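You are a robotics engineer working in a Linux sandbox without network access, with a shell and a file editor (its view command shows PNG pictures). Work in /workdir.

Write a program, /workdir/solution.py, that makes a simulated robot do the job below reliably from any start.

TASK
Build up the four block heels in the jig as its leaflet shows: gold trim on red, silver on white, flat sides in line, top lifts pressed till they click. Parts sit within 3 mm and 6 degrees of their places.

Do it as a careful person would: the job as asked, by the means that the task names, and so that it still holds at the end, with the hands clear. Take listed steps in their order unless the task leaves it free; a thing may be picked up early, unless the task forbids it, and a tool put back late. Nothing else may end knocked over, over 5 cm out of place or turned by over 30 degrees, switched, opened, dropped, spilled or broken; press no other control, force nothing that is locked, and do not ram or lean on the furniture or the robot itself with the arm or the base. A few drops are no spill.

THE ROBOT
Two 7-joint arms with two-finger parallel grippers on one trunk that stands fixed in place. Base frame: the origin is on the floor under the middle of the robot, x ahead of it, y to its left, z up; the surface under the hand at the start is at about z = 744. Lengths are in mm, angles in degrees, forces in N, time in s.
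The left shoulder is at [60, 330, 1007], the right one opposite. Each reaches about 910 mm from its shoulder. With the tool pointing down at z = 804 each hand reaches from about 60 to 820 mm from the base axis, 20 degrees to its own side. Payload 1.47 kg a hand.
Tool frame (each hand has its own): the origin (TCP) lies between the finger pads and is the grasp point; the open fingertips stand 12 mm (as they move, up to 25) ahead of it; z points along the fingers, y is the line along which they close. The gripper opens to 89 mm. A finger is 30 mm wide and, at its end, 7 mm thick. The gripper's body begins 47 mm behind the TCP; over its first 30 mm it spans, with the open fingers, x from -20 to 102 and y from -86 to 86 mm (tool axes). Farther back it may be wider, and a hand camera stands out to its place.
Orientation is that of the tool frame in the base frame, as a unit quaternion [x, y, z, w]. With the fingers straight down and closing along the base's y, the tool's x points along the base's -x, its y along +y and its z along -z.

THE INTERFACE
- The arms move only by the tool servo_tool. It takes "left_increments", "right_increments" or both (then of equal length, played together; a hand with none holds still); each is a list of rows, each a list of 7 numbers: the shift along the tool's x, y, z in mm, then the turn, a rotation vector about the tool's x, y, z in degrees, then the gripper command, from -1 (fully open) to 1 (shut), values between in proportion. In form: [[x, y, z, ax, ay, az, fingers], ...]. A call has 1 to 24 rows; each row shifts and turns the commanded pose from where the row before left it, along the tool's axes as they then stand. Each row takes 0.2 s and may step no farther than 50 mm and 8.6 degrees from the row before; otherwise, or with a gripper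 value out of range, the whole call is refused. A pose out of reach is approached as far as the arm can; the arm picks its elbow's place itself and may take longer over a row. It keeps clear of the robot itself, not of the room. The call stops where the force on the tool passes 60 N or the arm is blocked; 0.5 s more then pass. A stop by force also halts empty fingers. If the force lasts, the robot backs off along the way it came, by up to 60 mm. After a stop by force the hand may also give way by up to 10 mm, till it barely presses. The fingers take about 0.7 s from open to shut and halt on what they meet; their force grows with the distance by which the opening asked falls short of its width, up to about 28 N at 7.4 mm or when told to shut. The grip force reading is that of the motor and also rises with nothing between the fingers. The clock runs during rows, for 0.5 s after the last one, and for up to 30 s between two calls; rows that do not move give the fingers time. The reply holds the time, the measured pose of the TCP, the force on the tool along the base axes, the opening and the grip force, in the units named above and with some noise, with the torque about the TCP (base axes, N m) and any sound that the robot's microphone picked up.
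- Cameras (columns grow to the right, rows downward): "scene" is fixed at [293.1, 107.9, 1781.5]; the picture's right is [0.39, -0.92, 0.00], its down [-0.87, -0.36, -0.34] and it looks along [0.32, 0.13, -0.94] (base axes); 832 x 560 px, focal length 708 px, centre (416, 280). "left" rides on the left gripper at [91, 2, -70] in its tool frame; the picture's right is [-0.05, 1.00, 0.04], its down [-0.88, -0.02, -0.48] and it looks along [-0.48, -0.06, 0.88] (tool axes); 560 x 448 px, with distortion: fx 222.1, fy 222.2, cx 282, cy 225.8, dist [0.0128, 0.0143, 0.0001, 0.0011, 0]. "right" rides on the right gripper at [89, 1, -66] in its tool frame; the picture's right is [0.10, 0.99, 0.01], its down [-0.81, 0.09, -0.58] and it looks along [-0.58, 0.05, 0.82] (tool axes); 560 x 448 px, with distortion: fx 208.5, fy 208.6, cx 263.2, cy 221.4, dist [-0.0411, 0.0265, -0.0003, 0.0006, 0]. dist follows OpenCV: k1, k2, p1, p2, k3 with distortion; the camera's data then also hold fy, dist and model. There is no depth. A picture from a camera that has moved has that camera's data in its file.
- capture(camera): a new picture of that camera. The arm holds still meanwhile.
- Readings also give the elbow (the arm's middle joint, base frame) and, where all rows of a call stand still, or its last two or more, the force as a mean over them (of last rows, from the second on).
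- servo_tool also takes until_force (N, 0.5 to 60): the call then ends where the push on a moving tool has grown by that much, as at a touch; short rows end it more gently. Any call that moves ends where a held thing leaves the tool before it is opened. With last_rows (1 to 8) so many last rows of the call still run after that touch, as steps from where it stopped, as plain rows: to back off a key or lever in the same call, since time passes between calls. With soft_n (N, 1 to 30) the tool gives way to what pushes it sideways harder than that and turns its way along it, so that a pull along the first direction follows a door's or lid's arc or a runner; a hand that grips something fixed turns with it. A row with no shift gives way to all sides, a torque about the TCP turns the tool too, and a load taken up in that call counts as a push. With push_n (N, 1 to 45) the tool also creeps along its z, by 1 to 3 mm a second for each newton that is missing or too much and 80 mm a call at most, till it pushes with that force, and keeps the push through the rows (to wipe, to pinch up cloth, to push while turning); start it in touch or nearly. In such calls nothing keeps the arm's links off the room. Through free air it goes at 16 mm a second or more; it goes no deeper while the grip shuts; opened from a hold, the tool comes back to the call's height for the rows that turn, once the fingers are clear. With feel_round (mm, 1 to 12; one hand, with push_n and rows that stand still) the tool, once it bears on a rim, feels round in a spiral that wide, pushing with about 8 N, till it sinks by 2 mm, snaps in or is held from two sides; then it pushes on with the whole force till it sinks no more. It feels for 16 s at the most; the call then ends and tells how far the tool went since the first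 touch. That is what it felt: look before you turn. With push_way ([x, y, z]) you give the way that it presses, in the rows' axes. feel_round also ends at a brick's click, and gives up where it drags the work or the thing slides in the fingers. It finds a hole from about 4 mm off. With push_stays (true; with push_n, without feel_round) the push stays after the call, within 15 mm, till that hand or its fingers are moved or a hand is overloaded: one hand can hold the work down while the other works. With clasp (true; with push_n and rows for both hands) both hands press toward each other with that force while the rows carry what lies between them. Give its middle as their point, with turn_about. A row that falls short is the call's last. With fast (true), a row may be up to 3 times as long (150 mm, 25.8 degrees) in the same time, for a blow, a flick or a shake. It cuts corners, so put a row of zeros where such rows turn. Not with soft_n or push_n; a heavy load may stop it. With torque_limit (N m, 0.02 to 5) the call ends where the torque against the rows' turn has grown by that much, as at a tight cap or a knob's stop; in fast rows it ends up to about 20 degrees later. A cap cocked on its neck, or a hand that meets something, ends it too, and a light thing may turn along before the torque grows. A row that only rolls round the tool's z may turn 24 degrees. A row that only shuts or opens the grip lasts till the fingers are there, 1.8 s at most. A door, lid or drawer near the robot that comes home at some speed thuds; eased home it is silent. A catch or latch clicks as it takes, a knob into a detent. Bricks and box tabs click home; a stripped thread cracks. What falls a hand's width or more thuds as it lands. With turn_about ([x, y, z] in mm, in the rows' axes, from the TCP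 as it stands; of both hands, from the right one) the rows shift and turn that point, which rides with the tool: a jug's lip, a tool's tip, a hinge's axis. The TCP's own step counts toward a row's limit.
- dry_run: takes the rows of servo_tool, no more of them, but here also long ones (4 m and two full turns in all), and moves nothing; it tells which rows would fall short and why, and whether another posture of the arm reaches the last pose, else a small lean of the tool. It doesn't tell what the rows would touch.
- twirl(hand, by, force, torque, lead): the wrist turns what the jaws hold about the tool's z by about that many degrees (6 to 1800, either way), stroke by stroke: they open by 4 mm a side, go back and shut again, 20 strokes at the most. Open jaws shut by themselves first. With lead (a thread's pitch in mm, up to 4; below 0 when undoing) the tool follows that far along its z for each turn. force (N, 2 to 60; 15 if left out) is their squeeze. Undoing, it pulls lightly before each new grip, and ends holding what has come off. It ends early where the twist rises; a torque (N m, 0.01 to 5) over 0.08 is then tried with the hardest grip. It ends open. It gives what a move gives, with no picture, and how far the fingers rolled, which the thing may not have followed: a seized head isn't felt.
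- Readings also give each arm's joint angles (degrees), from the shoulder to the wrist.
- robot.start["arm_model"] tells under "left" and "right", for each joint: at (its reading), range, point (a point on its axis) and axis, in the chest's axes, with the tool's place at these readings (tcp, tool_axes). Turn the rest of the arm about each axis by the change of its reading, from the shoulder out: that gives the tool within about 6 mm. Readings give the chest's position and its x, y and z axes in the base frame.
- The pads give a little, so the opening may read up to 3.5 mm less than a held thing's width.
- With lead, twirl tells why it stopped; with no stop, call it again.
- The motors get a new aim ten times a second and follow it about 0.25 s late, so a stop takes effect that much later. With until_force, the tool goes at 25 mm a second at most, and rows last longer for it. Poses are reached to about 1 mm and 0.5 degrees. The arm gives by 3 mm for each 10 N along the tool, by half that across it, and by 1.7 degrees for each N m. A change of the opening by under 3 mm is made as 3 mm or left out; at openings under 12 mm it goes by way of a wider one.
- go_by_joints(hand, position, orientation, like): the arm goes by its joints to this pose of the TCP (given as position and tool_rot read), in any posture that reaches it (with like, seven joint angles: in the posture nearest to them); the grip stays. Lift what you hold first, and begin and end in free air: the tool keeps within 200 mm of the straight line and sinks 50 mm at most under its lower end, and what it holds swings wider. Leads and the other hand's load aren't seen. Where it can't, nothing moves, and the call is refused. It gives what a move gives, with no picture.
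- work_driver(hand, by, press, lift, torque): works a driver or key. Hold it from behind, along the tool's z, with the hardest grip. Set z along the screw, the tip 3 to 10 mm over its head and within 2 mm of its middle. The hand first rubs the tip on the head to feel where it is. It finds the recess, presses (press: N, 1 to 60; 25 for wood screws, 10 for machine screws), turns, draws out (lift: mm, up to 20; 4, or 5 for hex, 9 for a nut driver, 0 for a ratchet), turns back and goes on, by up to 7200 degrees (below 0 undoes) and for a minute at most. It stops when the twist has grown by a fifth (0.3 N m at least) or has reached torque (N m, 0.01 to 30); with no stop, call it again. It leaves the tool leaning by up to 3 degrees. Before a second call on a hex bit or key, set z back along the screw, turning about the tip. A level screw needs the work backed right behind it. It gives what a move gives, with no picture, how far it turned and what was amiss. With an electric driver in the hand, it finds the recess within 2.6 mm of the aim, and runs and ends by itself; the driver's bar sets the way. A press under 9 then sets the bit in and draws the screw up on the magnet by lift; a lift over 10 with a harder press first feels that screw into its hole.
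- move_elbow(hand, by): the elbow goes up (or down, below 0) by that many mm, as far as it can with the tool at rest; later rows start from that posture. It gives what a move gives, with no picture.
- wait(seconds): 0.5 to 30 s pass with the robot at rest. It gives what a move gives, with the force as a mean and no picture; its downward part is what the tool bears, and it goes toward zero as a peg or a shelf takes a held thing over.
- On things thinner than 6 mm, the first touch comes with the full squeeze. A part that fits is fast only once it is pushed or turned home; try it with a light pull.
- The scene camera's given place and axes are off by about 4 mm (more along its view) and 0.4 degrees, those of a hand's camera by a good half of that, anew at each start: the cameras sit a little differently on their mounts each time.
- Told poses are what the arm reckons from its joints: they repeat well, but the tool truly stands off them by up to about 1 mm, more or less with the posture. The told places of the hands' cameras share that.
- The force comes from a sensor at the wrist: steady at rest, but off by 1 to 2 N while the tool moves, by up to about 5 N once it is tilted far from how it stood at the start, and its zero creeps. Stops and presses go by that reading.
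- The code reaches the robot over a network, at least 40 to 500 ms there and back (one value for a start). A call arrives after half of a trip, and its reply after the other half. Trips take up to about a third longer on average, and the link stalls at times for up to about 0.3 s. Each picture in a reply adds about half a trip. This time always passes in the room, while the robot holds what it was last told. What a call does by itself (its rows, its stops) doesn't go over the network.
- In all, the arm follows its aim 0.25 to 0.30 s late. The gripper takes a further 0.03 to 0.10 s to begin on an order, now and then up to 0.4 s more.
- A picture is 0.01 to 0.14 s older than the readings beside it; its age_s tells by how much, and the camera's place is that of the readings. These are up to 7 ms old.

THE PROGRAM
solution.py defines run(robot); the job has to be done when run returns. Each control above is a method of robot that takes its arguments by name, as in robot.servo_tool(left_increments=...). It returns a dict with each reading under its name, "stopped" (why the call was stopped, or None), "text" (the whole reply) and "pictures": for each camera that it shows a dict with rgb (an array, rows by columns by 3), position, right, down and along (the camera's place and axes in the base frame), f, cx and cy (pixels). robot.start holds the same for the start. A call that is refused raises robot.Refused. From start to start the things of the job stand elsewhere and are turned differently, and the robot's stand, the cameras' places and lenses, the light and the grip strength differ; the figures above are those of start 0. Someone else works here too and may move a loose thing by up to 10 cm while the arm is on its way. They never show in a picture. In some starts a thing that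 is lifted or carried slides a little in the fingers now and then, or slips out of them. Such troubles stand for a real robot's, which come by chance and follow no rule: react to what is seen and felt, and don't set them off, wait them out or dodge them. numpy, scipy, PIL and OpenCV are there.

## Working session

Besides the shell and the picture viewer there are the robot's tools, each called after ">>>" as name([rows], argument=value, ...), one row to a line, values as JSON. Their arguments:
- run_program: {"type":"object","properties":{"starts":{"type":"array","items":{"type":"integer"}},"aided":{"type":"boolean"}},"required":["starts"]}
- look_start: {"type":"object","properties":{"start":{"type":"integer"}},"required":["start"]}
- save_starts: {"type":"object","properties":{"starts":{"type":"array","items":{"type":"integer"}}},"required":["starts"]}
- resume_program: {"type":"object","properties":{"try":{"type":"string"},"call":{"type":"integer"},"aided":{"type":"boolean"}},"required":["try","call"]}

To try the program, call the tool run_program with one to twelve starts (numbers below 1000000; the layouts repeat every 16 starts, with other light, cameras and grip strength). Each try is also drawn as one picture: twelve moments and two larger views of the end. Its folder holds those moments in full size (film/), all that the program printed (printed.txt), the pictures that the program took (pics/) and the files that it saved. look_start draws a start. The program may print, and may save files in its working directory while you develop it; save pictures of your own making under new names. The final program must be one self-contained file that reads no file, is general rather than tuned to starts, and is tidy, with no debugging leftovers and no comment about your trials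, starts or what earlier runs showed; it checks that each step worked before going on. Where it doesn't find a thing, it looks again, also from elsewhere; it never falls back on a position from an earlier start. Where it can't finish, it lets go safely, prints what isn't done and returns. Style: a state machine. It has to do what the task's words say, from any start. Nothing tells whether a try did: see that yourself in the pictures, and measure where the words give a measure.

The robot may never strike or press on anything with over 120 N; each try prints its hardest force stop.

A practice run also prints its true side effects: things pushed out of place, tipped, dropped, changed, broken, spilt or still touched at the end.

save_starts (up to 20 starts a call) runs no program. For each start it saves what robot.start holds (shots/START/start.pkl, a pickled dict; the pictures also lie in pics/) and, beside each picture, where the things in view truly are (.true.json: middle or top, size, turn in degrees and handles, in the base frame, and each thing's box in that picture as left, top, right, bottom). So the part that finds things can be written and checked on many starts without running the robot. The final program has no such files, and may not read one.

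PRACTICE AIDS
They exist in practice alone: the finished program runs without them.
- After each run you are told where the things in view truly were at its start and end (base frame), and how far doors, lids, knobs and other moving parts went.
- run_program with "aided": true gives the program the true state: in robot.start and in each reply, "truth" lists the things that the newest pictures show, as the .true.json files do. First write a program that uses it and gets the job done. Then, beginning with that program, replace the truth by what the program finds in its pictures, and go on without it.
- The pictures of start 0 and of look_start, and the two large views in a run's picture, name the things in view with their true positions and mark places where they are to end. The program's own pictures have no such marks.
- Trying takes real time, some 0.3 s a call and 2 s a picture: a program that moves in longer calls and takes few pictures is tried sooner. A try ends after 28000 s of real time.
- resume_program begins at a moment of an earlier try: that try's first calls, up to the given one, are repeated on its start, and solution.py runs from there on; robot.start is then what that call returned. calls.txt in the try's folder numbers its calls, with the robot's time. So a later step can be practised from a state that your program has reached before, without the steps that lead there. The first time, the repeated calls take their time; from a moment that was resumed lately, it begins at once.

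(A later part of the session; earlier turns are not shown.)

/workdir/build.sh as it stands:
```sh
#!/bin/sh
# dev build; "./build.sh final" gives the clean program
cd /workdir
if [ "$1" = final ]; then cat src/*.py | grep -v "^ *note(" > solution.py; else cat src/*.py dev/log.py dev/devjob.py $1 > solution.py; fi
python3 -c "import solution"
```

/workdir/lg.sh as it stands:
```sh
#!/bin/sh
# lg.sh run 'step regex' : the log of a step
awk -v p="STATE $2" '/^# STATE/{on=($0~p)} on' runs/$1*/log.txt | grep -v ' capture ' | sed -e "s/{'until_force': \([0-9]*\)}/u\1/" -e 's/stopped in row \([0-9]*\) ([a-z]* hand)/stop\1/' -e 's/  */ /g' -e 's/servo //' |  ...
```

```bash
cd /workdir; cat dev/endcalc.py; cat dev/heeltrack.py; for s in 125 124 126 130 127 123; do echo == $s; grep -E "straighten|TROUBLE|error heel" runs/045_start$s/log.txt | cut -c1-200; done
```

```text
import numpy as np
# keeper x,y,yaw ; then per nest (from +y): heel, trim, lift as x,y,yaw
D={110:[(533,179,-92),(569,283,-92,569,283,-92,569,283,-91),(567,213,-92,568,213,-92,567,212,-92),(565,142,-92,565,142,-92,565,142,-91),(563,73,-91,563,73,-91,563,73,-92)],
111:[(642,-1,-87),(670,106,-87,670,106,-87,671,106,-87),(673,35,-86,673,35,-86,673,35,-88),(677,-35,-87,677,-35,-87,677,-35,-89),(678,-105,-87,678,-105,-87,678,-105,-88)],
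112:[(566,263,-88),(594,370,-88,595,369,-88,595,370,-91),(597,300,-89,598,300,-88,597,300,-88),(599,231,-87,600,231,-87,600,231,-87),(602,160,-88,604,160,-87,603,160,-88)],
113:[(551,230,-88),(584,345,-89,585,345,-89,584,345,-89),(585,269,-89,586,269,-89,586,270,-88),(588,194,-89,589,194,-89,589,194,-89),(588,118,-88,588,118,-89,588,118,-90)],
114:[(590,121,-82),(610,239,-82,610,239,-82,611,239,-82),(620,163,-82,620,163,-82,620,163,-82),(631,87,-87,632,87,-85,632,87,-82),(642,11,-82,642,12,-82,642,11,-83)],
115:[(568,79,-86),(594,193,-87,594,193,-87,595,193,-87),(599,119,-88,599,119,-85,599,119,-87),(605,44,-86,605,43,-88,605,44,-87),(610,-31,-86,611,-31,-86,610,-31,-86)],
116:[(552,11,-89),(586,127,-89,586,128,-89,587,127,-89),(587,51,-89,587,51,-89,587,51,-90),(588,-27,-90,589,-27,-90,589,-27,-89),(589,-105,-89,590,-105,-89,589,-105,-89)],
117:[(594,19,-92),(628,122,-91,628,122,-92,629,122,-93),(626,52,-92,627,52,-92,626,52,-93),(624,-17,-91,625,-16,-92,624,-17,-92),(622,-85,-92,622,-85,-93,622,-85,-93)],
118:[(540,29,-87),(568,135,-87,570,135,-86,569,135,-87),(570,65,-88,570,66,-88,570,65,-86),(574,-4,-86,574,-4,-88,574,-4,-87),(577,-74,-88,577,-74,-88,577,-74,-91)],
119:[(567,-20,-87),(596,95,-88,597,94,-87,597,95,-88),(600,20,-87,601,20,-87,600,20,-87),(604,-55,-86,604,-55,-86,604,-55,-85),(606,-131,-87,607,-130,-87,607,-131,-87)],
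120:[(577,97,-83),(599,216,-82,599,216,-82,600,216,-83),(608,139,-84,608,139,-84,608,139,-85),(618,63,-82,618,64,-83,618,63,-83),(627,-13,-83,627,-12,-83,627,-13,-83)],
121:[(539,-1,-89),(569,104,-87,570,105,-88,570,104,-89),(570,34,-89,571,34,-88,571,34,-89),(571,-36,-89,571,-36,-89,571,-36,-90),(571,-105,-89,571,-105,-89,571,-105,-88)]}
for s,(k,*N) in D.items():
    N=np.array(N,float).reshape(4,3,3); d=N[0,0,:2]-N[3,0,:2]; sc=np.hypot(*d)/3/69.87
    a=np.radians(k[2]+90); ex=np.array([np.cos(a),np.sin(a)]); ey=np.array([-ex[1],ex[0]])
    P=np.array(k[:2])+sc*(33.13*ex+np.outer(1.5-np.arange(4),69.87*ey))
    e=N[...,:2]-P[:,None]
    print(s,'max mm %.1f'%np.linalg.norm(e,axis=2).max(),'heel dx',(e[:,0]@ex).round(1),'max deg',np.abs(N[...,2]-k[2]).max())
import glob,pickle,collections
J=collections.defaultdict(list)
for run in sorted(glob.glob('runs/02[4-7]*')+glob.glob('runs/03[35]*')):
    fs=sorted(glob.glob(run+'/state*.pkl'))
    if fs: J[int(run.split('start')[1])%16].append(pickle.load(open(fs[-1],'rb'))['jig'])
print()
for s,(k,*N) in D.items():
    j=np.mean(J[s%16],0); N=np.array(N,float).reshape(4,3,3); sc=j[4]
    a=np.radians(j[3]); ex=np.array([np.cos(a),np.sin(a)]); ey=np.array([-ex[1],ex[0]])
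    P=np.array(k[:2])+sc*(33.13*ex+np.outer(1.5-np.arange(4),69.87*ey)); e=N[...,:2]-P[:,None]
    print(s,len(J[s%16]),'yaw %.2f sc %.3f'%(j[3],sc),'max mm %.1f'%np.linalg.norm(e,axis=2).max(),'heel dx',(e[:,0]@ex).round(1),'max deg',np.abs(N[...,2]+90-j[3]).max().round(1))
import sys,glob,pickle,re,numpy as np
END=[]
for pre in sys.argv[1:]:
  for run in sorted(glob.glob(f'runs/{pre}*')):
    fs=sorted(glob.glob(run+'/state*.pkl'))
    if not fs: continue
    j=pickle.load(open(fs[-1],'rb'))['jig']; a=np.radians(j[3]); ex=np.array([np.cos(a),np.sin(a)]); ey=np.array([-ex[1],ex[0]])
    P=np.array(j[:2])+j[4]*np.outer(1.5-np.arange(4),69.87*ey)
    last={}; out={k:[] for k in range(4)}; fin={}; tag=''
    for f in sorted(glob.glob(run+'/cap*.pkl')):
        tag=f.split('/')[-1].split('_',2)[2][:-4]; n=int(f.split('/cap')[1][:4])
        for t in pickle.load(open(f,'rb')).get('truth',[]):
            if 'block heel' in t['name'] and t['tilt']<4 and abs(t['centre'][2]-j[2]-22*j[4])<4:
                d=np.linalg.norm(P-t['centre'][:2],axis=1); k=d.argmin()
                if d[k]<6:
                    y=(t['yaw']+90-j[3]+180)%360-180; fin[k]=y
                    if k not in last or abs(y-last[k])>=1.9: out[k].append(f'{y:.1f}@{n}{tag}'); last[k]=y
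    if tag.startswith('lift4'): END+=list(fin.values())
    for k in fin:
        if abs(fin[k])>=3.3: print(run,k+1,'end %.1f'%fin[k],'; '.join(out[k])[:330])
E=np.abs(END); print(len(E),[(t,int((E>t).sum())) for t in (1,2,3,4,5,6)])
== 125
# error heel [0.16 0.49 0.  ] 5.933916929669981
# error heel [-0.37  0.62 -0.  ] -0.7072610816209391
# error heel [-0.31  0.14 -0.  ] 0.08682791302641225
# error heel [ 0.2  -0.51  0.  ] -0.43138163566061893
# TROUBLE lift 1 grip the part did not come along
# STATE lift 1 straighten call 522
# ! straighten trim 3.5
# error heel [  0.     0.   -57.14] -2.4999999999999982
# STATE lift 2 straighten call 581
# ! straighten lift 6.2
# error heel [ -0.     0.   -57.14] 8.238672906722387e-16
# error heel [  0.     0.   -57.14] 0.5000000000000002
# error heel [ -0.     0.   -57.14] -0.4999999999999989
== 124
# error heel [ 0.37 -0.04 -0.  ] 3.5594501226213526
# error heel [ 0.05  0.35 -0.  ] 0.4976893737699332
# error heel [ 0.12 -0.15 -0.  ] 5.317757691782328
# error heel [-0.14 -0.19 -0.  ] -5.157561973564527
# error heel [  0.     0.   -52.95] 3.5
# error heel [  0.     0.   -52.95] -3.5
# STATE lift 3 straighten call 518
# ! straighten trim 3.0
# STATE lift 3 straighten call 533
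# ! straighten lift 3.1
# error heel [  0.     0.   -52.95] -0.4999999999999997
# error heel [  0.     0.   -52.95] -2.9999999999999987
== 126
# error heel [-0.38  0.55 -0.  ] -0.21513860208774882
# error heel [-0.48 -0.04 -0.  ] 5.172046613324319
# error heel [ 0.05 -0.37 -0.  ] -0.6812884297285475
# error heel [-0.27 -0.3  -0.  ] -3.884093559237798
# STATE lift 1 straighten call 393
# ! straighten lift 6.7
# error heel [  0.     0.   -52.19] -0.5000000000000024
# STATE lift 2 straighten call 444
# ! straighten lift -2.6
# error heel [  0.     0.   -52.19] 1.999999999999998
# error heel [  0.    -0.   -52.19] -2.000000000000003
# STATE lift 4 straighten call 545
# ! straighten lift -10.1
# error heel [  0.     0.   -52.19] -3.000000000000003
== 130
# error heel [ 0.31 -0.47 -0.  ] 0.36040941755253525
# error heel [-0.42 -1.09 -0.  ] -6.014862603534066
# STATE heel 2 straighten call 109
# ! straighten heel -6.0
# error heel [ 0.33 -0.46  0.  ] -0.9414631280390289
# error heel [ 0.1  0.2 -0. ] -0.20313933260127423
# error heel [ 0.35 -0.26 -0.  ] 4.779428944359094
# TROUBLE tube 1 insert it did not go in
# TROUBLE trim 1 carry_over the left arm was stopped on its way: stopped (left hand): the held thing left the tool; the commanded pose is now the measured one
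# TROUBLE trim 4 carry_over the left arm was stopped on its way: stopped (left hand): the held thing left the tool; the commanded pose is now the measured one
# STATE lift 1 straighten call 534
# ! straighten lift -6.2
# error heel [ -0.     0.   -57.15] -3.0000000000000036
# error heel [  0.     0.   -57.15] 0.9999999999999972
# error heel [  0.    -0.   -57.15] -3.2260285657946598e-15
# STATE lift 4 straighten call 720
# ! straighten lift 7.2
# error heel [  0.     0.   -57.15] 0.9999999999999972
== 127
# error heel [0.4  0.35 0.  ] -0.8248015078391907
# error heel [-0.33  0.03  0.  ] 4.868891241767347
# TROUBLE heel 3 insert it did not go in
# error heel [ 0.05  0.24 -0.  ] -5.298137619840449
# error heel [ 0.08  0.23 -0.  ] -5.079720122463397
# error heel [ 0.15  0.31 -0.  ] 0.7349405991484947
# STATE lift 1 straighten call 470
# ! straighten lift 6.5
# error heel [  0.     0.   -52.22] -0.4999999999999985
# STATE lift 2 straighten call 548
# ! straighten lift 3.3
# error heel [  0.    -0.   -52.22] 4.500000000000003
# STATE lift 2 straighten call 567
# ! straighten heel 4.5
# STATE lift 2 straighten call 586
# ! straighten trim -4.0
# error heel [  0.    -0.   -52.22] 0.5000000000000008
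# error heel [  0.     0.   -52.22] 1.5000000000000016
# TROUBLE lift 4 choose no hand can get at the part
# STATE lift 4 straighten call 746
# ! straighten lift 6.3
# error heel [  0.     0.   -52.22] 1.4295119446465855e-15
== 123
# error heel [-0.72 -0.08  0.  ] 4.474848092254187
# error heel [ 0.06 -0.17 -0.  ] 4.0850942392444285
# error heel [ 0.   -0.04 -0.  ] -5.009631711922755
# error heel [-0.03 -0.19 -0.  ] -0.49465870072545287
# STATE lift 1 straighten call 389
# ! straighten trim -14.0
# STATE lift 1 straighten call 405
# ! straighten lift 17.8
# error heel [  0.    -0.   -52.73] -3.0000000000000027
# error heel [  0.     0.   -52.73] -2.8757891747222053e-15
# error heel [  0.     0.   -52.73] -1.5000000000000022
# error heel [  0.     0.   -52.73] -0.5000000000000033
```

```bash
cd /workdir && sed -i 's/>=3.3: print/>=float(__import__("os").environ.get("T",3.3)): print/' dev/heeltrack.py && T=0 python3 -m dev.heeltrack 045; ./lg.sh runs/045_start127 'lift 2' | cut -c1-170 | grep -E "STATE|error|straighten|heard|left" | head -70
```

```text
runs/045_start123 1 end -1.9 4.1@72heel1-check; 1.1@386lift1-check; -0.9@401lift1-check
runs/045_start123 2 end 0.1 4.1@95heel2-check; 0.1@221tube2-check
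runs/045_start123 3 end -1.9 -4.9@117heel3-check; -1.9@244tube3-check
runs/045_start123 4 end 0.1 0.1@140heel4-check
runs/045_start124 1 end 3.3 5.3@73heel1-check; 3.3@210tube1-check
runs/045_start124 2 end -3.7 0.3@98heel2-check; -4.7@180keeper-check
runs/045_start124 3 end -0.7 5.3@122heel3-check; 3.3@343trim3-check; -0.7@511lift3-check
runs/045_start124 4 end -3.7 -4.7@149heel4-check
runs/045_start125 1 end -2.9 5.1@78heel1-check; 3.1@179keeper-check; 1.1@200tube1-check; -2.9@519lift1-check
runs/045_start125 2 end 0.1 -0.9@100heel2-check
runs/045_start125 3 end 0.1 0.1@122heel3-check
runs/045_start125 4 end -0.9 0.1@146heel4-check
runs/045_start126 1 end -0.4 -0.4@74heel1-check
runs/045_start126 2 end 1.6 5.6@96heel2-check; 3.6@163keeper-check; 1.6@441lift2-check
runs/045_start126 3 end -1.4 -0.4@118heel3-check
runs/045_start126 4 end -2.4 -4.4@140heel4-check; -2.4@258tube4-check
runs/045_start127 1 end -0.5 -1.5@73heel1-check; 0.5@259tube1-check
runs/045_start127 2 end 0.5 5.5@96heel2-check; 0.5@583lift2-check
runs/045_start127 3 end 1.5 -5.5@142heel3-check; -2.5@228keeper-check; 1.5@312tube3-check
runs/045_start127 4 end -0.5 0.5@170heel4-check
runs/045_start130 1 end -3.1 -0.1@84heel1-check; 2.9@238tube1-carry_over; 0.9@247tube1-check; -3.1@531lift1-check
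runs/045_start130 2 end 0.9 -6.1@109heel2-check; -0.1@120heel2-check
runs/045_start130 3 end -0.1 -0.1@144heel3-check; 1.9@201keeper-check; -0.1@303tube3-check
runs/045_start130 4 end 0.9 4.9@171heel4-check; 0.9@326tube4-check
24 [(1, 11), (2, 6), (3, 4), (4, 0), (5, 0), (6, 0)]awk: fatal: cannot open file `runs/runs/045_start127*/log.txt' for reading: No such file or directory
```

View /workdir/runs/045_start125/film.png

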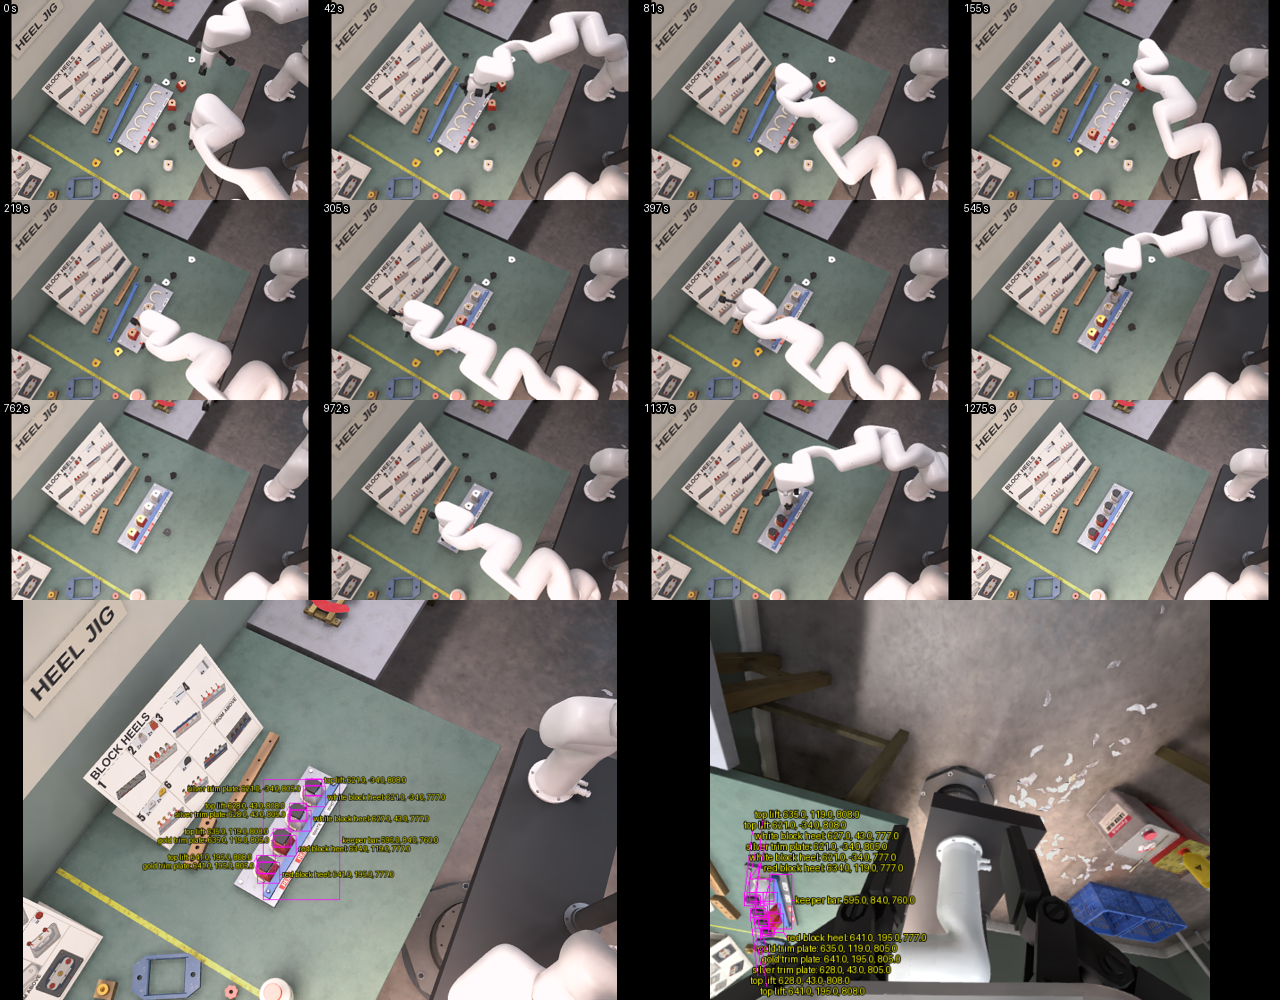

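```bash
cd /workdir && ./build.sh final && awk 'length>100' solution.py | wc -l && grep -n -E "note\(|truth|open\(|pickle|imwrite|TODO" solution.py; wc -l solution.py; rm -rf src_046; cp -r src src_046; cp solution.py dev/solution_046.py; python3 -m pyflakes solution.py 2>&1 | head; df -h /workdir | tail -1; sed -n 1,100p solution.py
```

```text
0
2219 solution.py
python3.13: No module named pyflakes
/dev/vda        252G   16G   66G  19% /
"""Build up four block heels in their jig, as its leaflet shows.

The order is: heels into the nests, keeper bar onto its pins, tubes into the
heels, trim plates over the tubes, top lifts pressed in till they click.
Lengths are in mm, angles in degrees, forces in N.  A pose is a 4 x 4 matrix.
"""
import contextlib
import copy
import dataclasses
import functools
import itertools
import math
import re

import cv2
import numpy as np
from scipy import ndimage
from scipy.spatial import ConvexHull
from scipy.spatial.transform import Rotation

X, Y, Z = np.eye(3)


class Trouble(Exception):
    """A step did not work out."""


# ------------------------------------------------------------------ poses

def unit(v):
    v = np.asarray(v, float)
    return v / np.maximum(np.linalg.norm(v, axis=-1, keepdims=True), 1e-9)


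def norm(v):
    return float(np.linalg.norm(v))


def shift(x=0.0, y=0.0, z=0.0):
    pose = np.eye(4)
    pose[:3, 3] = x, y, z
    return pose


def turn(vector):
    """The pose that turns by a rotation vector."""
    pose = np.eye(4)
    pose[:3, :3] = cv2.Rodrigues(np.radians(np.asarray(vector, float)))[0]
    return pose


def turn_of(pose):
    return Rotation.from_matrix(pose[:3, :3]).as_rotvec(degrees=True)


def inverse(pose):
    result = np.eye(4)
    result[:3, :3] = pose[:3, :3].T
    result[:3, 3] = -pose[:3, 3] @ pose[:3, :3]
    return result


def carry(pose, points):
    return np.asarray(points) @ pose[:3, :3].T + pose[:3, 3]


def place_of(pose):
    return pose[:3, 3]


def moved_to(pose, point):
    result = pose.copy()
    result[:3, 3] = point
    return result


def upright(point, yaw):
    return shift(*point) @ turn(Z * yaw)


def bearing(v):
    return math.degrees(math.atan2(v[1], v[0]))


def yaw_of(pose):
    return bearing(pose[:3, 0])


def angle_between(a, b):
    return math.degrees(math.acos(np.clip(unit(a) @ unit(b), -1, 1)))


def tilt_of(pose):
    return angle_between(pose[:3, 2], Z)


def wrap(angle):
    return (angle + 180) % 360 - 180
```

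```bash
cd /workdir && cmp solution.py dev/solution_046.py && echo same && ls runs | tail -8
```

```text
same
043_start130
044_start126
045_start123
045_start124
045_start125
045_start126
045_start127
045_start130
```

>>> run_program(starts=[134,135,136,137,138,139,140,141,142,143,144,145])

```text
start 134: the program ran to its end; ended at 982 s after 634 calls; force stops 0; side effects: none; picture: runs/046_start134/film.png
truly, at the start (base frame, mm): keeper bar middle [661.0, 94.0, 740.0], turned -94.0 degrees; red block heel middle [428.0, 204.0, 755.0], turned -167.0 degrees; steel heel tube middle [734.0, 200.0, 756.0], turned 133.0 degrees; gold trim plate middle [550.0, 229.0, 737.0], turned 99.0 degrees; red block heel middle [503.0, -319.0, 755.0], turned -41.0 degrees; steel heel tube middle [728.0, 170.0, 756.0], turned -19.0 degrees; gold trim plate middle [655.0, -141.0, 737.0], turned 35.0 degrees; white block heel middle [461.0, -166.0, 755.0], turned -103.0 degrees; steel heel tube middle [721.0, 139.0, 756.0], turned -35.0 degrees; silver trim plate middle [536.0, -251.0, 737.0], turned 13.0 degrees; white block heel middle [615.0, 332.0, 755.0], turned 14.0 degrees; steel heel tube middle [715.0, 109.0, 756.0], turned -131.0 degrees; silver trim plate middle [302.0, 268.0, 737.0], turned 134.0 degrees; top lift middle [737.0, -259.0, 742.0], turned 79.0 degrees; top lift middle [543.0, -163.0, 742.0], turned -33.0 degrees; top lift middle [447.0, -22.0, 742.0], turned -82.0 degrees
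truly, at the end (base frame, mm): keeper bar middle [540.0, 29.0, 752.0], turned -87.0 degrees; red block heel middle [568.0, 134.0, 767.0], turned -87.0 degrees; gold trim plate middle [569.0, 134.0, 793.0], turned -87.0 degrees; red block heel middle [570.0, 65.0, 767.0], turned -90.0 degrees; gold trim plate middle [571.0, 65.0, 793.0], turned -87.0 degrees; white block heel middle [578.0, -74.0, 767.0], turned -87.0 degrees; silver trim plate middle [578.0, -74.0, 793.0], turned -86.0 degrees; white block heel middle [574.0, -5.0, 767.0], turned -88.0 degrees; steel heel tube middle [578.0, -74.0, 779.0], turned -165.0 degrees; silver trim plate middle [574.0, -5.0, 793.0], turned -89.0 degrees; top lift middle [574.0, -5.0, 795.0], turned -86.0 degrees; top lift middle [571.0, 65.0, 795.0], turned -85.0 degrees; top lift middle [569.0, 134.0, 795.0], turned -86.0 degrees; top lift middle [578.0, -74.0, 795.0], turned -89.0 degrees; glue bottle middle [399.0, 533.0, 819.0], turned 136.0 degrees
All four heels are built up.

start 135: the program ran to its end; ended at 999 s after 614 calls; force stops 0; side effects: none; picture: runs/046_start135/film.png
truly, at the start (base frame, mm): keeper bar middle [694.0, -36.0, 740.0], turned -80.0 degrees; red block heel middle [406.0, -197.0, 757.0], turned 150.0 degrees; steel heel tube middle [782.0, 219.0, 757.0], turned -127.0 degrees; gold trim plate middle [451.0, 95.0, 737.0], turned -153.0 degrees; red block heel middle [746.0, 323.0, 757.0], turned -129.0 degrees; steel heel tube middle [779.0, 186.0, 757.0], turned -25.0 degrees; gold trim plate middle [691.0, -295.0, 737.0], turned 82.0 degrees; white block heel middle [470.0, -59.0, 757.0], turned -72.0 degrees; steel heel tube middle [776.0, 153.0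, 757.0], turned 21.0 degrees; silver trim plate middle [480.0, -329.0, 737.0], turned -7.0 degrees; white block heel middle [446.0, 265.0, 757.0], turned 130.0 degrees; steel heel tube middle [773.0, 119.0, 757.0], turned 3.0 degrees; silver trim plate middle [653.0, 277.0, 737.0], turned 68.0 degrees; top lift middle [565.0, -234.0, 742.0], turned -46.0 degrees; top lift middle [459.0, 35.0, 742.0], turned 179.0 degrees; top lift middle [682.0, -243.0, 742.0], turned -83.0 degrees
truly, at the end (base frame, mm): keeper bar middle [567.0, -20.0, 753.0], turned -87.0 degrees; red block heel middle [600.0, 20.0, 769.0], turned -87.0 degrees; steel heel tube middle [596.0, 94.0, 782.0], turned -176.0 degrees; gold trim plate middle [595.0, 94.0, 797.0], turned -88.0 degrees; red block heel middle [595.0, 94.0, 769.0], turned -87.0 degrees; steel heel tube middle [600.0, 20.0, 782.0], turned -11.0 degrees; gold trim plate middle [600.0, 20.0, 797.0], turned -88.0 degrees; white block heel middle [607.0, -131.0, 769.0], turned -87.0 degrees; steel heel tube middle [604.0, -56.0, 782.0], turned -17.0 degrees; silver trim plate middle [608.0, -131.0, 797.0], turned -86.0 degrees; white block heel middle [604.0, -56.0, 769.0], turned -87.0 degrees; steel heel tube middle [608.0, -131.0, 782.0], turned -10.0 degrees; silver trim plate middle [605.0, -56.0, 797.0], turned -87.0 degrees; top lift middle [600.0, 20.0, 799.0], turned -87.0 degrees; top lift middle [596.0, 94.0, 799.0], turned -86.0 degrees; top lift middle [604.0, -56.0, 799.0], turned -89.0 degrees
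All four heels are built up.

start 136: the program ran to its end; ended at 944 s after 573 calls; force stops 0; side effects: none; picture: runs/046_start136/film.png
truly, at the start (base frame, mm): keeper bar middle [686.0, 99.0, 738.0], turned -85.0 degrees; red block heel middle [476.0, -267.0, 755.0], turned -164.0 degrees; steel heel tube middle [747.0, 319.0, 755.0], turned -77.0 degrees; gold trim plate middle [805.0, 348.0, 735.0], turned 82.0 degrees; red block heel middle [463.0, 207.0, 755.0], turned 166.0 degrees; steel heel tube middle [754.0, 286.0, 755.0], turned -46.0 degrees; gold trim plate middle [614.0, -173.0, 735.0], turned -158.0 degrees; white block heel middle [488.0, -111.0, 755.0], turned -25.0 degrees; steel heel tube middle [762.0, 253.0, 755.0], turned 23.0 degrees; silver trim plate middle [724.0, -185.0, 735.0], turned -154.0 degrees; white block heel middle [373.0, 315.0, 755.0], turned -29.0 degrees; steel heel tube middle [770.0, 220.0, 755.0], turned 120.0 degrees; silver trim plate middle [704.0, 458.0, 735.0], turned 41.0 degrees; top lift middle [457.0, 88.0, 740.0], turned -21.0 degrees; top lift middle [787.0, 72.0, 748.0], turned 138.0 degrees; top lift middle [776.0, -245.0, 740.0], turned -65.0 degrees
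truly, at the end (base frame, mm): keeper bar middle [577.0, 97.0, 751.0], turned -83.0 degrees; red block heel middle [608.0, 139.0, 768.0], turned -83.0 degrees; gold trim plate middle [599.0, 216.0, 796.0], turned -83.0 degrees; red block heel middle [598.0, 216.0, 768.0], turned -83.0 degrees; gold trim plate middle [609.0, 139.0, 796.0], turned -83.0 degrees; white block heel middle [626.0, -12.0, 768.0], turned -83.0 degrees; silver trim plate middle [626.0, -11.0, 796.0], turned -83.0 degrees; white block heel middle [617.0, 64.0, 768.0], turned -83.0 degrees; silver trim plate middle [618.0, 63.0, 796.0], turned -82.0 degrees; top lift middle [598.0, 216.0, 798.0], turned -84.0 degrees; top lift middle [609.0, 139.0, 798.0], turned -84.0 degrees; top lift middle [626.0, -12.0, 798.0], turned -84.0 degrees; top lift middle [618.0, 64.0, 798.0], turned -84.0 degrees; glue bottle middle [372.0, 489.0, 817.0], turned 96.0 degrees; clamp nut middle [419.0, 602.0, 740.0], turned -86.0 degrees
All four heels are built up.

start 137: the program ran to its end; ended at 978 s after 589 calls; force stops 0; side effects: none; picture: runs/046_start137/film.png
truly, at the start (base frame, mm): keeper bar middle [649.0, 28.0, 752.0], turned -86.0 degrees; red block heel middle [499.0, 219.0, 768.0], turned 6.0 degrees; steel heel tube middle [744.0, 181.0, 768.0], turned -84.0 degrees; gold trim plate middle [475.0, 63.0, 750.0], turned 137.0 degrees; red block heel middle [557.0, 246.0, 768.0], turned 171.0 degrees; steel heel tube middle [749.0, 151.0, 768.0], turned -105.0 degrees; gold trim plate middle [606.0, -209.0, 750.0], turned 164.0 degrees; white block heel middle [399.0, -65.0, 768.0], turned 20.0 degrees; steel heel tube middle [755.0, 121.0, 768.0],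 turned 140.0 degrees; silver trim plate middle [661.0, 307.0, 750.0], turned -160.0 degrees; white block heel middle [437.0, 9.0, 768.0], turned -132.0 degrees; steel heel tube middle [761.0, 90.0, 768.0], turned -180.0 degrees; silver trim plate middle [519.0, -333.0, 750.0], turned -23.0 degrees; top lift middle [583.0, 188.0, 754.0], turned -174.0 degrees; top lift middle [753.0, -315.0, 754.0], turned -75.0 degrees; top lift middle [465.0, -217.0, 754.0], turned 41.0 degrees
truly, at the end (base frame, mm): keeper bar middle [538.0, -1.0, 764.0], turned -89.0 degrees; red block heel middle [570.0, 34.0, 779.0], turned -88.0 degrees; gold trim plate middle [570.0, 105.0, 805.0], turned -89.0 degrees; red block heel middle [569.0, 104.0, 779.0], turned -89.0 degrees; steel heel tube middle [571.0, 34.0, 791.0], turned -150.0 degrees; gold trim plate middle [570.0, 34.0, 805.0], turned -88.0 degrees; white block heel middle [572.0, -106.0, 779.0], turned -90.0 degrees; steel heel tube middle [572.0, -36.0, 791.0], turned 167.0 degrees; silver trim plate middle [572.0, -36.0, 805.0], turned -89.0 degrees; white block heel middle [571.0, -36.0, 779.0], turned -89.0 degrees; silver trim plate middle [572.0, -106.0, 805.0], turned -89.0 degrees; top lift middle [570.0, 104.0, 807.0], turned -89.0 degrees; top lift middle [572.0, -106.0, 807.0], turned -90.0 degrees; top lift middle [571.0, 34.0, 807.0], turned -89.0 degrees; top lift middle [572.0, -36.0, 807.0], turned -89.0 degrees
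heel 3: the part is not where it was
All four heels are built up.

start 138: the program ran to its end; ended at 991 s after 613 calls; force stops 0; side effects: none; picture: runs/046_start138/film.png
truly, at the start (base frame, mm): keeper bar middle [670.0, 86.0, 748.0], turned -95.0 degrees; red block heel middle [337.0, -21.0, 763.0], turned 173.0 degrees; steel heel tube middle [735.0, 240.0, 764.0], turned -30.0 degrees; gold trim plate middle [816.0, 345.0, 746.0], turned -74.0 degrees; red block heel middle [445.0, 113.0, 763.0], turned -81.0 degrees; steel heel tube middle [734.0, 209.0, 764.0], turned 76.0 degrees; gold trim plate middle [587.0, 396.0, 746.0], turned -159.0 degrees; white block heel middle [688.0, 329.0, 763.0], turned 98.0 degrees; steel heel tube middle [734.0, 179.0, 764.0], turned 103.0 degrees; silver trim plate middle [629.0, -321.0, 746.0], turned 89.0 degrees; white block heel middle [548.0, 339.0, 763.0], turned -166.0 degrees; steel heel tube middle [734.0, 148.0, 764.0], turned -130.0 degrees; silver trim plate middle [518.0, -262.0, 746.0], turned -47.0 degrees; top lift middle [673.0, -140.0, 750.0], turned -20.0 degrees; top lift middle [784.0, -206.0, 750.0], turned 98.0 degrees; top lift middle [577.0, -319.0, 750.0], turned 8.0 degrees
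truly, at the end (base frame, mm): keeper bar middle [553.0, 95.0, 759.0], turned -88.0 degrees; red block heel middle [584.0, 129.0, 775.0], turned -91.0 degrees; gold trim plate middle [584.0, 129.0, 800.0], turned -87.0 degrees; red block heel middle [582.0, 198.0, 775.0], turned -88.0 degrees; gold trim plate middle [582.0, 198.0, 800.0], turned -88.0 degrees; white block heel middle [588.0, -8.0, 775.0], turned -88.0 degrees; silver trim plate middle [588.0, -8.0, 800.0], turned -89.0 degrees; white block heel middle [586.0, 61.0, 775.0], turned -87.0 degrees; steel heel tube middle [588.0, -8.0, 786.0], turned -128.0 degrees; silver trim plate middle [587.0, 61.0, 800.0], turned -88.0 degrees; top lift middle [582.0, 198.0, 802.0], turned -87.0 degrees; top lift middle [587.0, 61.0, 802.0], turned -89.0 degrees; top lift middle [588.0, -8.0, 802.0], turned -87.0 degrees; top lift middle [584.0, 129.0, 802.0], turned -88.0 degrees
All four heels are built up.

start 139: the program ran to its end; ended at 967 s after 630 calls; force stops 0; side effects: none; picture: runs/046_start139/film.png
truly, at the start (base frame, mm): keeper bar middle [653.0, 373.0, 753.0], turned -89.0 degrees; red block heel middle [725.0, 687.0, 768.0], turned -127.0 degrees; steel heel tube middle [736.0, 535.0, 769.0], turned -173.0 degrees; gold trim plate middle [365.0, 669.0, 750.0], turned -150.0 degrees; red block heel middle [346.0, 481.0, 768.0], turned -132.0 degrees; steel heel tube middle [729.0, 504.0, 769.0], turned 2.0 degrees; gold trim plate middle [606.0, 155.0, 750.0], turned -116.0 degrees; white block heel middle [440.0, 399.0, 768.0], turned -96.0 degrees; steel heel tube middle [722.0, 474.0, 769.0], turned -135.0 degrees; silver trim plate middle [760.0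, -5.0, 750.0], turned 180.0 degrees; white block heel middle [576.0, 102.0, 768.0], turned 69.0 degrees; steel heel tube middle [715.0, 443.0, 769.0], turned -132.0 degrees; silver trim plate middle [484.0, 608.0, 750.0], turned -95.0 degrees; top lift middle [543.0, 716.0, 755.0], turned -111.0 degrees; top lift middle [675.0, 154.0, 755.0], turned -121.0 degrees; top lift middle [435.0, 197.0, 755.0], turned 4.0 degrees
truly, at the end (base frame, mm): keeper bar middle [532.0, 362.0, 764.0], turned 95.0 degrees; red block heel middle [556.0, 470.0, 780.0], turned -81.0 degrees; gold trim plate middle [557.0, 470.0, 806.0], turned -86.0 degrees; red block heel middle [564.0, 400.0, 780.0], turned -85.0 degrees; gold trim plate middle [564.0, 399.0, 806.0], turned -85.0 degrees; white block heel middle [568.0, 329.0, 780.0], turned -85.0 degrees; silver trim plate middle [576.0, 257.0, 806.0], turned -86.0 degrees; white block heel middle [575.0, 258.0, 780.0], turned -85.0 degrees; silver trim plate middle [569.0, 329.0, 806.0], turned -85.0 degrees; top lift middle [557.0, 470.0, 809.0], turned -83.0 degrees; top lift middle [576.0, 258.0, 809.0], turned -86.0 degrees; top lift middle [569.0, 329.0, 809.0], turned -84.0 degrees; top lift middle [564.0, 400.0, 809.0], turned -86.0 degrees; spare glue bottle middle [246.0, 808.0, 832.0], turned 73.0 degrees
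All four heels are built up.

start 140: the program ran to its end; ended at 1234 s after 674 calls; force stops 0; side effects: none; picture: runs/046_start140/film.png
truly, at the start (base frame, mm): keeper bar middle [714.0, 74.0, 746.0], turned -86.0 degrees; red block heel middle [714.0, 337.0, 762.0], turned -45.0 degrees; steel heel tube middle [765.0, 209.0, 762.0], turned 93.0 degrees; gold trim plate middle [410.0, 214.0, 744.0], turned -125.0 degrees; red block heel middle [816.0, 298.0, 762.0], turned 92.0 degrees; steel heel tube middle [772.0, 179.0, 762.0], turned 143.0 degrees; gold trim plate middle [506.0, 108.0, 744.0], turned 107.0 degrees; white block heel middle [464.0, 43.0, 762.0], turned 94.0 degrees; steel heel tube middle [779.0, 148.0, 762.0], turned -155.0 degrees; silver trim plate middle [471.0, -130.0, 744.0], turned -130.0 degrees; white block heel middle [602.0, -201.0, 762.0], turned 33.0 degrees; steel heel tube middle [786.0, 117.0, 762.0], turned 134.0 degrees; silver trim plate middle [379.0, 74.0, 744.0], turned -33.0 degrees; top lift middle [699.0, -190.0, 748.0], turned 173.0 degrees; top lift middle [463.0, 148.0, 748.0], turned 121.0 degrees; top lift middle [538.0, -85.0, 748.0], turned -107.0 degrees
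truly, at the end (base frame, mm): keeper bar middle [587.0, 54.0, 758.0], turned -92.0 degrees; red block heel middle [625.0, 159.0, 774.0], turned -91.0 degrees; gold trim plate middle [625.0, 159.0, 800.0], turned -93.0 degrees; red block heel middle [622.0, 88.0, 774.0], turned -92.0 degrees; gold trim plate middle [622.0, 88.0, 800.0], turned -92.0 degrees; white block heel middle [618.0, 17.0, 774.0], turned -93.0 degrees; silver trim plate middle [615.0, -56.0, 800.0], turned -93.0 degrees; white block heel middle [614.0, -55.0, 774.0], turned -93.0 degrees; steel heel tube middle [615.0, -55.0, 786.0], turned 123.0 degrees; silver trim plate middle [618.0, 17.0, 800.0], turned -93.0 degrees; top lift middle [615.0, -55.0, 802.0], turned -93.0 degrees; top lift middle [625.0, 159.0, 802.0], turned -91.0 degrees; top lift middle [622.0, 88.0, 802.0], turned -92.0 degrees; top lift middle [619.0, 17.0, 802.0], turned -95.0 degrees
All four heels are built up.

start 141: the program ran to its end; ended at 1535 s after 962 calls; force stops 0; side effects: none; picture: runs/046_start141/film.png
truly, at the start (base frame, mm): keeper bar middle [743.0, 102.0, 747.0], turned -88.0 degrees; red block heel middle [529.0, -27.0, 764.0], turned -157.0 degrees; steel heel tube middle [820.0, 250.0, 764.0], turned 161.0 degrees; gold trim plate middle [674.0, 298.0, 744.0], turned -113.0 degrees; red block heel middle [524.0, -149.0, 764.0], turned 150.0 degrees; steel heel tube middle [824.0, 216.0, 764.0], turned -71.0 degrees; gold trim plate middle [745.0, 392.0, 744.0], turned -5.0 degrees; white block heel middle [536.0, 194.0, 764.0], turned -11.0 degrees; steel heel tube middle [828.0, 182.0, 764.0], turned -19.0 degrees; silver trim plate middle [536.0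, -324.0, 744.0], turned 110.0 degrees; white block heel middle [424.0, 261.0, 764.0], turned 22.0 degrees; steel heel tube middle [833.0, 148.0, 764.0], turned -138.0 degrees; silver trim plate middle [610.0, -137.0, 744.0], turned 78.0 degrees; top lift middle [783.0, -241.0, 749.0], turned 17.0 degrees; top lift middle [587.0, -192.0, 749.0], turned 123.0 degrees; top lift middle [487.0, 78.0, 749.0], turned -137.0 degrees
truly, at the end (base frame, mm): keeper bar middle [596.0, 84.0, 760.0], turned -95.0 degrees; red block heel middle [641.0, 195.0, 777.0], turned -95.0 degrees; gold trim plate middle [635.0, 118.0, 805.0], turned -119.0 degrees; red block heel middle [634.0, 118.0, 777.0], turned -95.0 degrees; gold trim plate middle [642.0, 194.0, 805.0], turned -126.0 degrees; white block heel middle [620.0, -33.0, 777.0], turned -95.0 degrees; silver trim plate middle [621.0, -33.0, 805.0], turned -96.0 degrees; white block heel middle [628.0, 43.0, 777.0], turned -95.0 degrees; silver trim plate middle [629.0, 42.0, 805.0], turned -107.0 degrees; top lift middle [620.0, -34.0, 808.0], turned -95.0 degrees; top lift middle [629.0, 43.0, 808.0], turned -94.0 degrees; top lift middle [642.0, 195.0, 808.0], turned -108.0 degrees; top lift middle [635.0, 118.0, 808.0], turned -109.0 degrees
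tube 4: it did not go in
lift 1: it did not go in
All four heels are built up.

start 142: the program ran to its end; ended at 961 s after 604 calls; force stops 0; side effects: none; picture: runs/046_start142/film.png
truly, at the start (base frame, mm): keeper bar middle [662.0, 236.0, 754.0], turned -97.0 degrees; red block heel middle [473.0, 518.0, 770.0], turned 113.0 degrees; steel heel tube middle [747.0, 325.0, 770.0], turned 104.0 degrees; gold trim plate middle [794.0, 517.0, 752.0], turned 101.0 degrees; red block heel middle [394.0, 359.0, 770.0], turned 32.0 degrees; steel heel tube middle [747.0, 294.0, 770.0], turned 22.0 degrees; gold trim plate middle [557.0, -132.0, 752.0], turned 122.0 degrees; white block heel middle [568.0, -58.0, 770.0], turned -25.0 degrees; steel heel tube middle [747.0, 263.0, 770.0], turned -46.0 degrees; silver trim plate middle [639.0, 479.0, 752.0], turned -109.0 degrees; white block heel middle [345.0, 173.0, 770.0], turned 122.0 degrees; steel heel tube middle [748.0, 232.0, 770.0], turned -11.0 degrees; silver trim plate middle [661.0, -223.0, 752.0], turned -112.0 degrees; top lift middle [754.0, 414.0, 756.0], turned -2.0 degrees; top lift middle [744.0, 102.0, 763.0], turned -119.0 degrees; top lift middle [624.0, -20.0, 756.0], turned -1.0 degrees
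truly, at the end (base frame, mm): keeper bar middle [534.0, 179.0, 766.0], turned -92.0 degrees; red block heel middle [569.0, 283.0, 781.0], turned -91.0 degrees; gold trim plate middle [569.0, 283.0, 807.0], turned -91.0 degrees; red block heel middle [567.0, 213.0, 781.0], turned -92.0 degrees; gold trim plate middle [568.0, 213.0, 807.0], turned -91.0 degrees; white block heel middle [564.0, 73.0, 781.0], turned -91.0 degrees; silver trim plate middle [566.0, 143.0, 807.0], turned -91.0 degrees; white block heel middle [565.0, 143.0, 781.0], turned -91.0 degrees; silver trim plate middle [565.0, 73.0, 807.0], turned -90.0 degrees; top lift middle [569.0, 283.0, 810.0], turned -91.0 degrees; top lift middle [567.0, 213.0, 810.0], turned -91.0 degrees; top lift middle [566.0, 143.0, 810.0], turned -89.0 degrees; top lift middle [564.0, 73.0, 810.0], turned -93.0 degrees; spare glue bottle middle [364.0, 629.0, 834.0], turned -124.0 degrees; clamp nut middle [446.0, 662.0, 757.0], turned -99.0 degrees
heel 1: the part is not where it was
All four heels are built up.

start 143: the program ran to its end; ended at 1077 s after 637 calls; force stops 0; side effects: none; picture: runs/046_start143/film.png
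truly, at the start (base frame, mm): keeper bar middle [785.0, -78.0, 747.0], turned -82.0 degrees; red block heel middle [602.0, 244.0, 762.0], turned -66.0 degrees; steel heel tube middle [791.0, 260.0, 763.0], turned 145.0 degrees; gold trim plate middle [780.0, 391.0, 744.0], turned 169.0 degrees; red block heel middle [568.0, -82.0, 762.0], turned 141.0 degrees; steel heel tube middle [775.0, 233.0, 763.0], turned -119.0 degrees; gold trim plate middle [572.0, 114.0, 744.0], turned 129.0 degrees; white block heel middle [664.0, -289.0, 762.0], turned 12.0 degrees; steel heel tube middle [759.0, 207.0, 763.0], turned -121.0 degrees; silver trim plate middle [404.0, -219.0, 744.0], turned -43.0 degrees; white block heel middle [432.0, 104.0, 762.0], turned -131.0 degrees; steel heel tube middle [742.0, 180.0, 763.0], turned 15.0 degrees; silver trim plate middle [644.0, -402.0, 744.0], turned 152.0 degrees; top lift middle [695.0, -232.0, 749.0], turned -17.0 degrees; top lift middle [479.0, -182.0, 749.0], turned -89.0 degrees; top lift middle [765.0, -292.0, 749.0], turned -66.0 degrees
truly, at the end (base frame, mm): keeper bar middle [643.0, -2.0, 759.0], turned -87.0 degrees; red block heel middle [671.0, 105.0, 774.0], turned -87.0 degrees; steel heel tube middle [671.0, 104.0, 786.0], turned 149.0 degrees; gold trim plate middle [672.0, 105.0, 800.0], turned -87.0 degrees; red block heel middle [674.0, 35.0, 774.0], turned -87.0 degrees; gold trim plate middle [675.0, 35.0, 800.0], turned -87.0 degrees; white block heel middle [680.0, -105.0, 774.0], turned -87.0 degrees; silver trim plate middle [677.0, -35.0, 800.0], turned -88.0 degrees; white block heel middle [677.0, -35.0, 774.0], turned -88.0 degrees; silver trim plate middle [644.0, -402.0, 744.0],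 turned 152.0 degrees; top lift middle [695.0, -232.0, 749.0], turned -17.0 degrees; top lift middle [479.0, -182.0, 749.0], turned -89.0 degrees; top lift middle [765.0, -292.0, 749.0], turned -66.0 degrees; top lift middle [894.0, -183.0, 749.0], turned -19.0 degrees
heel 1: the part is not where it was
trim 4: the part is not in sight
trim 4: the part is not in sight
trim 4: the part is not in sight
trim 4: the part is not in sight
trim 4: the part is not in sight
trim 4: the part is not in sight
trim 4: the part is not in sight
trim 4: the part is not in sight
trim 4: the part is not in sight
trim 4: the part is not in sight
Not done: trim 4, lift 1, lift 2, lift 3, lift 4

start 144: the program ran to its end; ended at 1234 s after 640 calls; force stops 0; side effects: none; picture: runs/046_start144/film.png
truly, at the start (base frame, mm): keeper bar middle [670.0, 244.0, 751.0], turned 92.0 degrees; red block heel middle [482.0, 646.0, 766.0], turned -3.0 degrees; steel heel tube middle [717.0, 430.0, 766.0], turned 80.0 degrees; gold trim plate middle [592.0, 77.0, 748.0], turned -15.0 degrees; red block heel middle [411.0, 283.0, 766.0], turned -102.0 degrees; steel heel tube middle [720.0, 399.0, 766.0], turned 62.0 degrees; gold trim plate middle [621.0, 546.0, 748.0], turned -161.0 degrees; white block heel middle [747.0, -125.0, 766.0], turned 95.0 degrees; steel heel tube middle [723.0, 368.0, 766.0], turned 82.0 degrees; silver trim plate middle [715.0, 562.0, 748.0], turned -31.0 degrees; white block heel middle [761.0, -49.0, 766.0], turned 6.0 degrees; steel heel tube middle [725.0, 337.0, 766.0], turned -107.0 degrees; silver trim plate middle [660.0, 6.0, 748.0], turned -119.0 degrees; top lift middle [766.0, 250.0, 760.0], turned -93.0 degrees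; top lift middle [506.0, 245.0, 753.0], turned 5.0 degrees; top lift middle [394.0, 96.0, 753.0], turned -10.0 degrees
truly, at the end (base frame, mm): keeper bar middle [566.0, 263.0, 762.0], turned 92.0 degrees; red block heel middle [593.0, 369.0, 778.0], turned -88.0 degrees; gold trim plate middle [597.0, 300.0, 804.0], turned -89.0 degrees; red block heel middle [596.0, 300.0, 778.0], turned -89.0 degrees; gold trim plate middle [594.0, 369.0, 804.0], turned -88.0 degrees; white block heel middle [602.0, 160.0, 778.0], turned -89.0 degrees; silver trim plate middle [600.0, 231.0, 804.0], turned -89.0 degrees; white block heel middle [599.0, 231.0, 778.0], turned -87.0 degrees; silver trim plate middle [603.0, 160.0, 804.0], turned -89.0 degrees; top lift middle [594.0, 369.0, 806.0], turned -87.0 degrees; top lift middle [597.0, 300.0, 806.0], turned -87.0 degrees; top lift middle [599.0, 231.0, 806.0], turned -87.0 degrees; top lift middle [603.0, 160.0, 806.0], turned -90.0 degrees; clamp nut middle [449.0, 708.0, 753.0], turned -108.0 degrees
All four heels are built up.

start 145: the program ran to its end; ended at 1559 s after 716 calls; force stops 0; side effects: none; picture: runs/046_start145/film.png
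truly, at the start (base frame, mm): keeper bar middle [661.0, 298.0, 753.0], turned -91.0 degrees; red block heel middle [545.0, -122.0, 770.0], turned -97.0 degrees; steel heel tube middle [727.0, 441.0, 770.0], turned 177.0 degrees; gold trim plate middle [443.0, 229.0, 751.0], turned 165.0 degrees; red block heel middle [589.0, 554.0, 770.0], turned -60.0 degrees; steel heel tube middle [727.0, 407.0, 770.0], turned -52.0 degrees; gold trim plate middle [486.0, 63.0, 751.0], turned -88.0 degrees; white block heel middle [435.0, -21.0, 770.0], turned -154.0 degrees; steel heel tube middle [727.0, 374.0, 770.0], turned 131.0 degrees; silver trim plate middle [718.0, -18.0, 751.0], turned 23.0 degrees; white block heel middle [426.0, 512.0, 770.0], turned -16.0 degrees; steel heel tube middle [727.0, 340.0, 770.0], turned 115.0 degrees; silver trim plate middle [465.0, 367.0, 751.0], turned -27.0 degrees; top lift middle [739.0, 530.0, 755.0], turned 146.0 degrees; top lift middle [584.0, 444.0, 755.0], turned -148.0 degrees; top lift middle [617.0, 15.0, 755.0], turned 104.0 degrees
truly, at the end (base frame, mm): keeper bar middle [552.0, 230.0, 766.0], turned -89.0 degrees; red block heel middle [586.0, 269.0, 783.0], turned -88.0 degrees; gold trim plate middle [583.0, 345.0, 810.0], turned -89.0 degrees; red block heel middle [583.0, 344.0, 783.0], turned -89.0 degrees; gold trim plate middle [587.0, 269.0, 810.0], turned -89.0 degrees; white block heel middle [590.0, 117.0, 783.0], turned -89.0 degrees; silver trim plate middle [591.0, 117.0, 810.0], turned -86.0 degrees; white block heel middle [587.0, 194.0, 783.0], turned -89.0 degrees; steel heel tube middle [591.0, 117.0, 796.0], turned 50.0 degrees; silver trim plate middle [587.0, 194.0, 810.0], turned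 -89.0 degrees; top lift middle [584.0, 344.0, 813.0], turned -89.0 degrees; top lift middle [587.0, 269.0, 813.0], turned -88.0 degrees; top lift middle [587.0, 194.0, 813.0], turned -90.0 degrees; top lift middle [590.0, 117.0, 813.0], turned -89.0 degrees; clamp nut middle [454.0, 621.0, 755.0], turned -68.0 degrees
heel 3: the left arm was stopped on its way: stopped (left hand): the held thing left the tool; the commanded pose is now the measured one
lift 1: the part did not come along
All four heels are built up.
```

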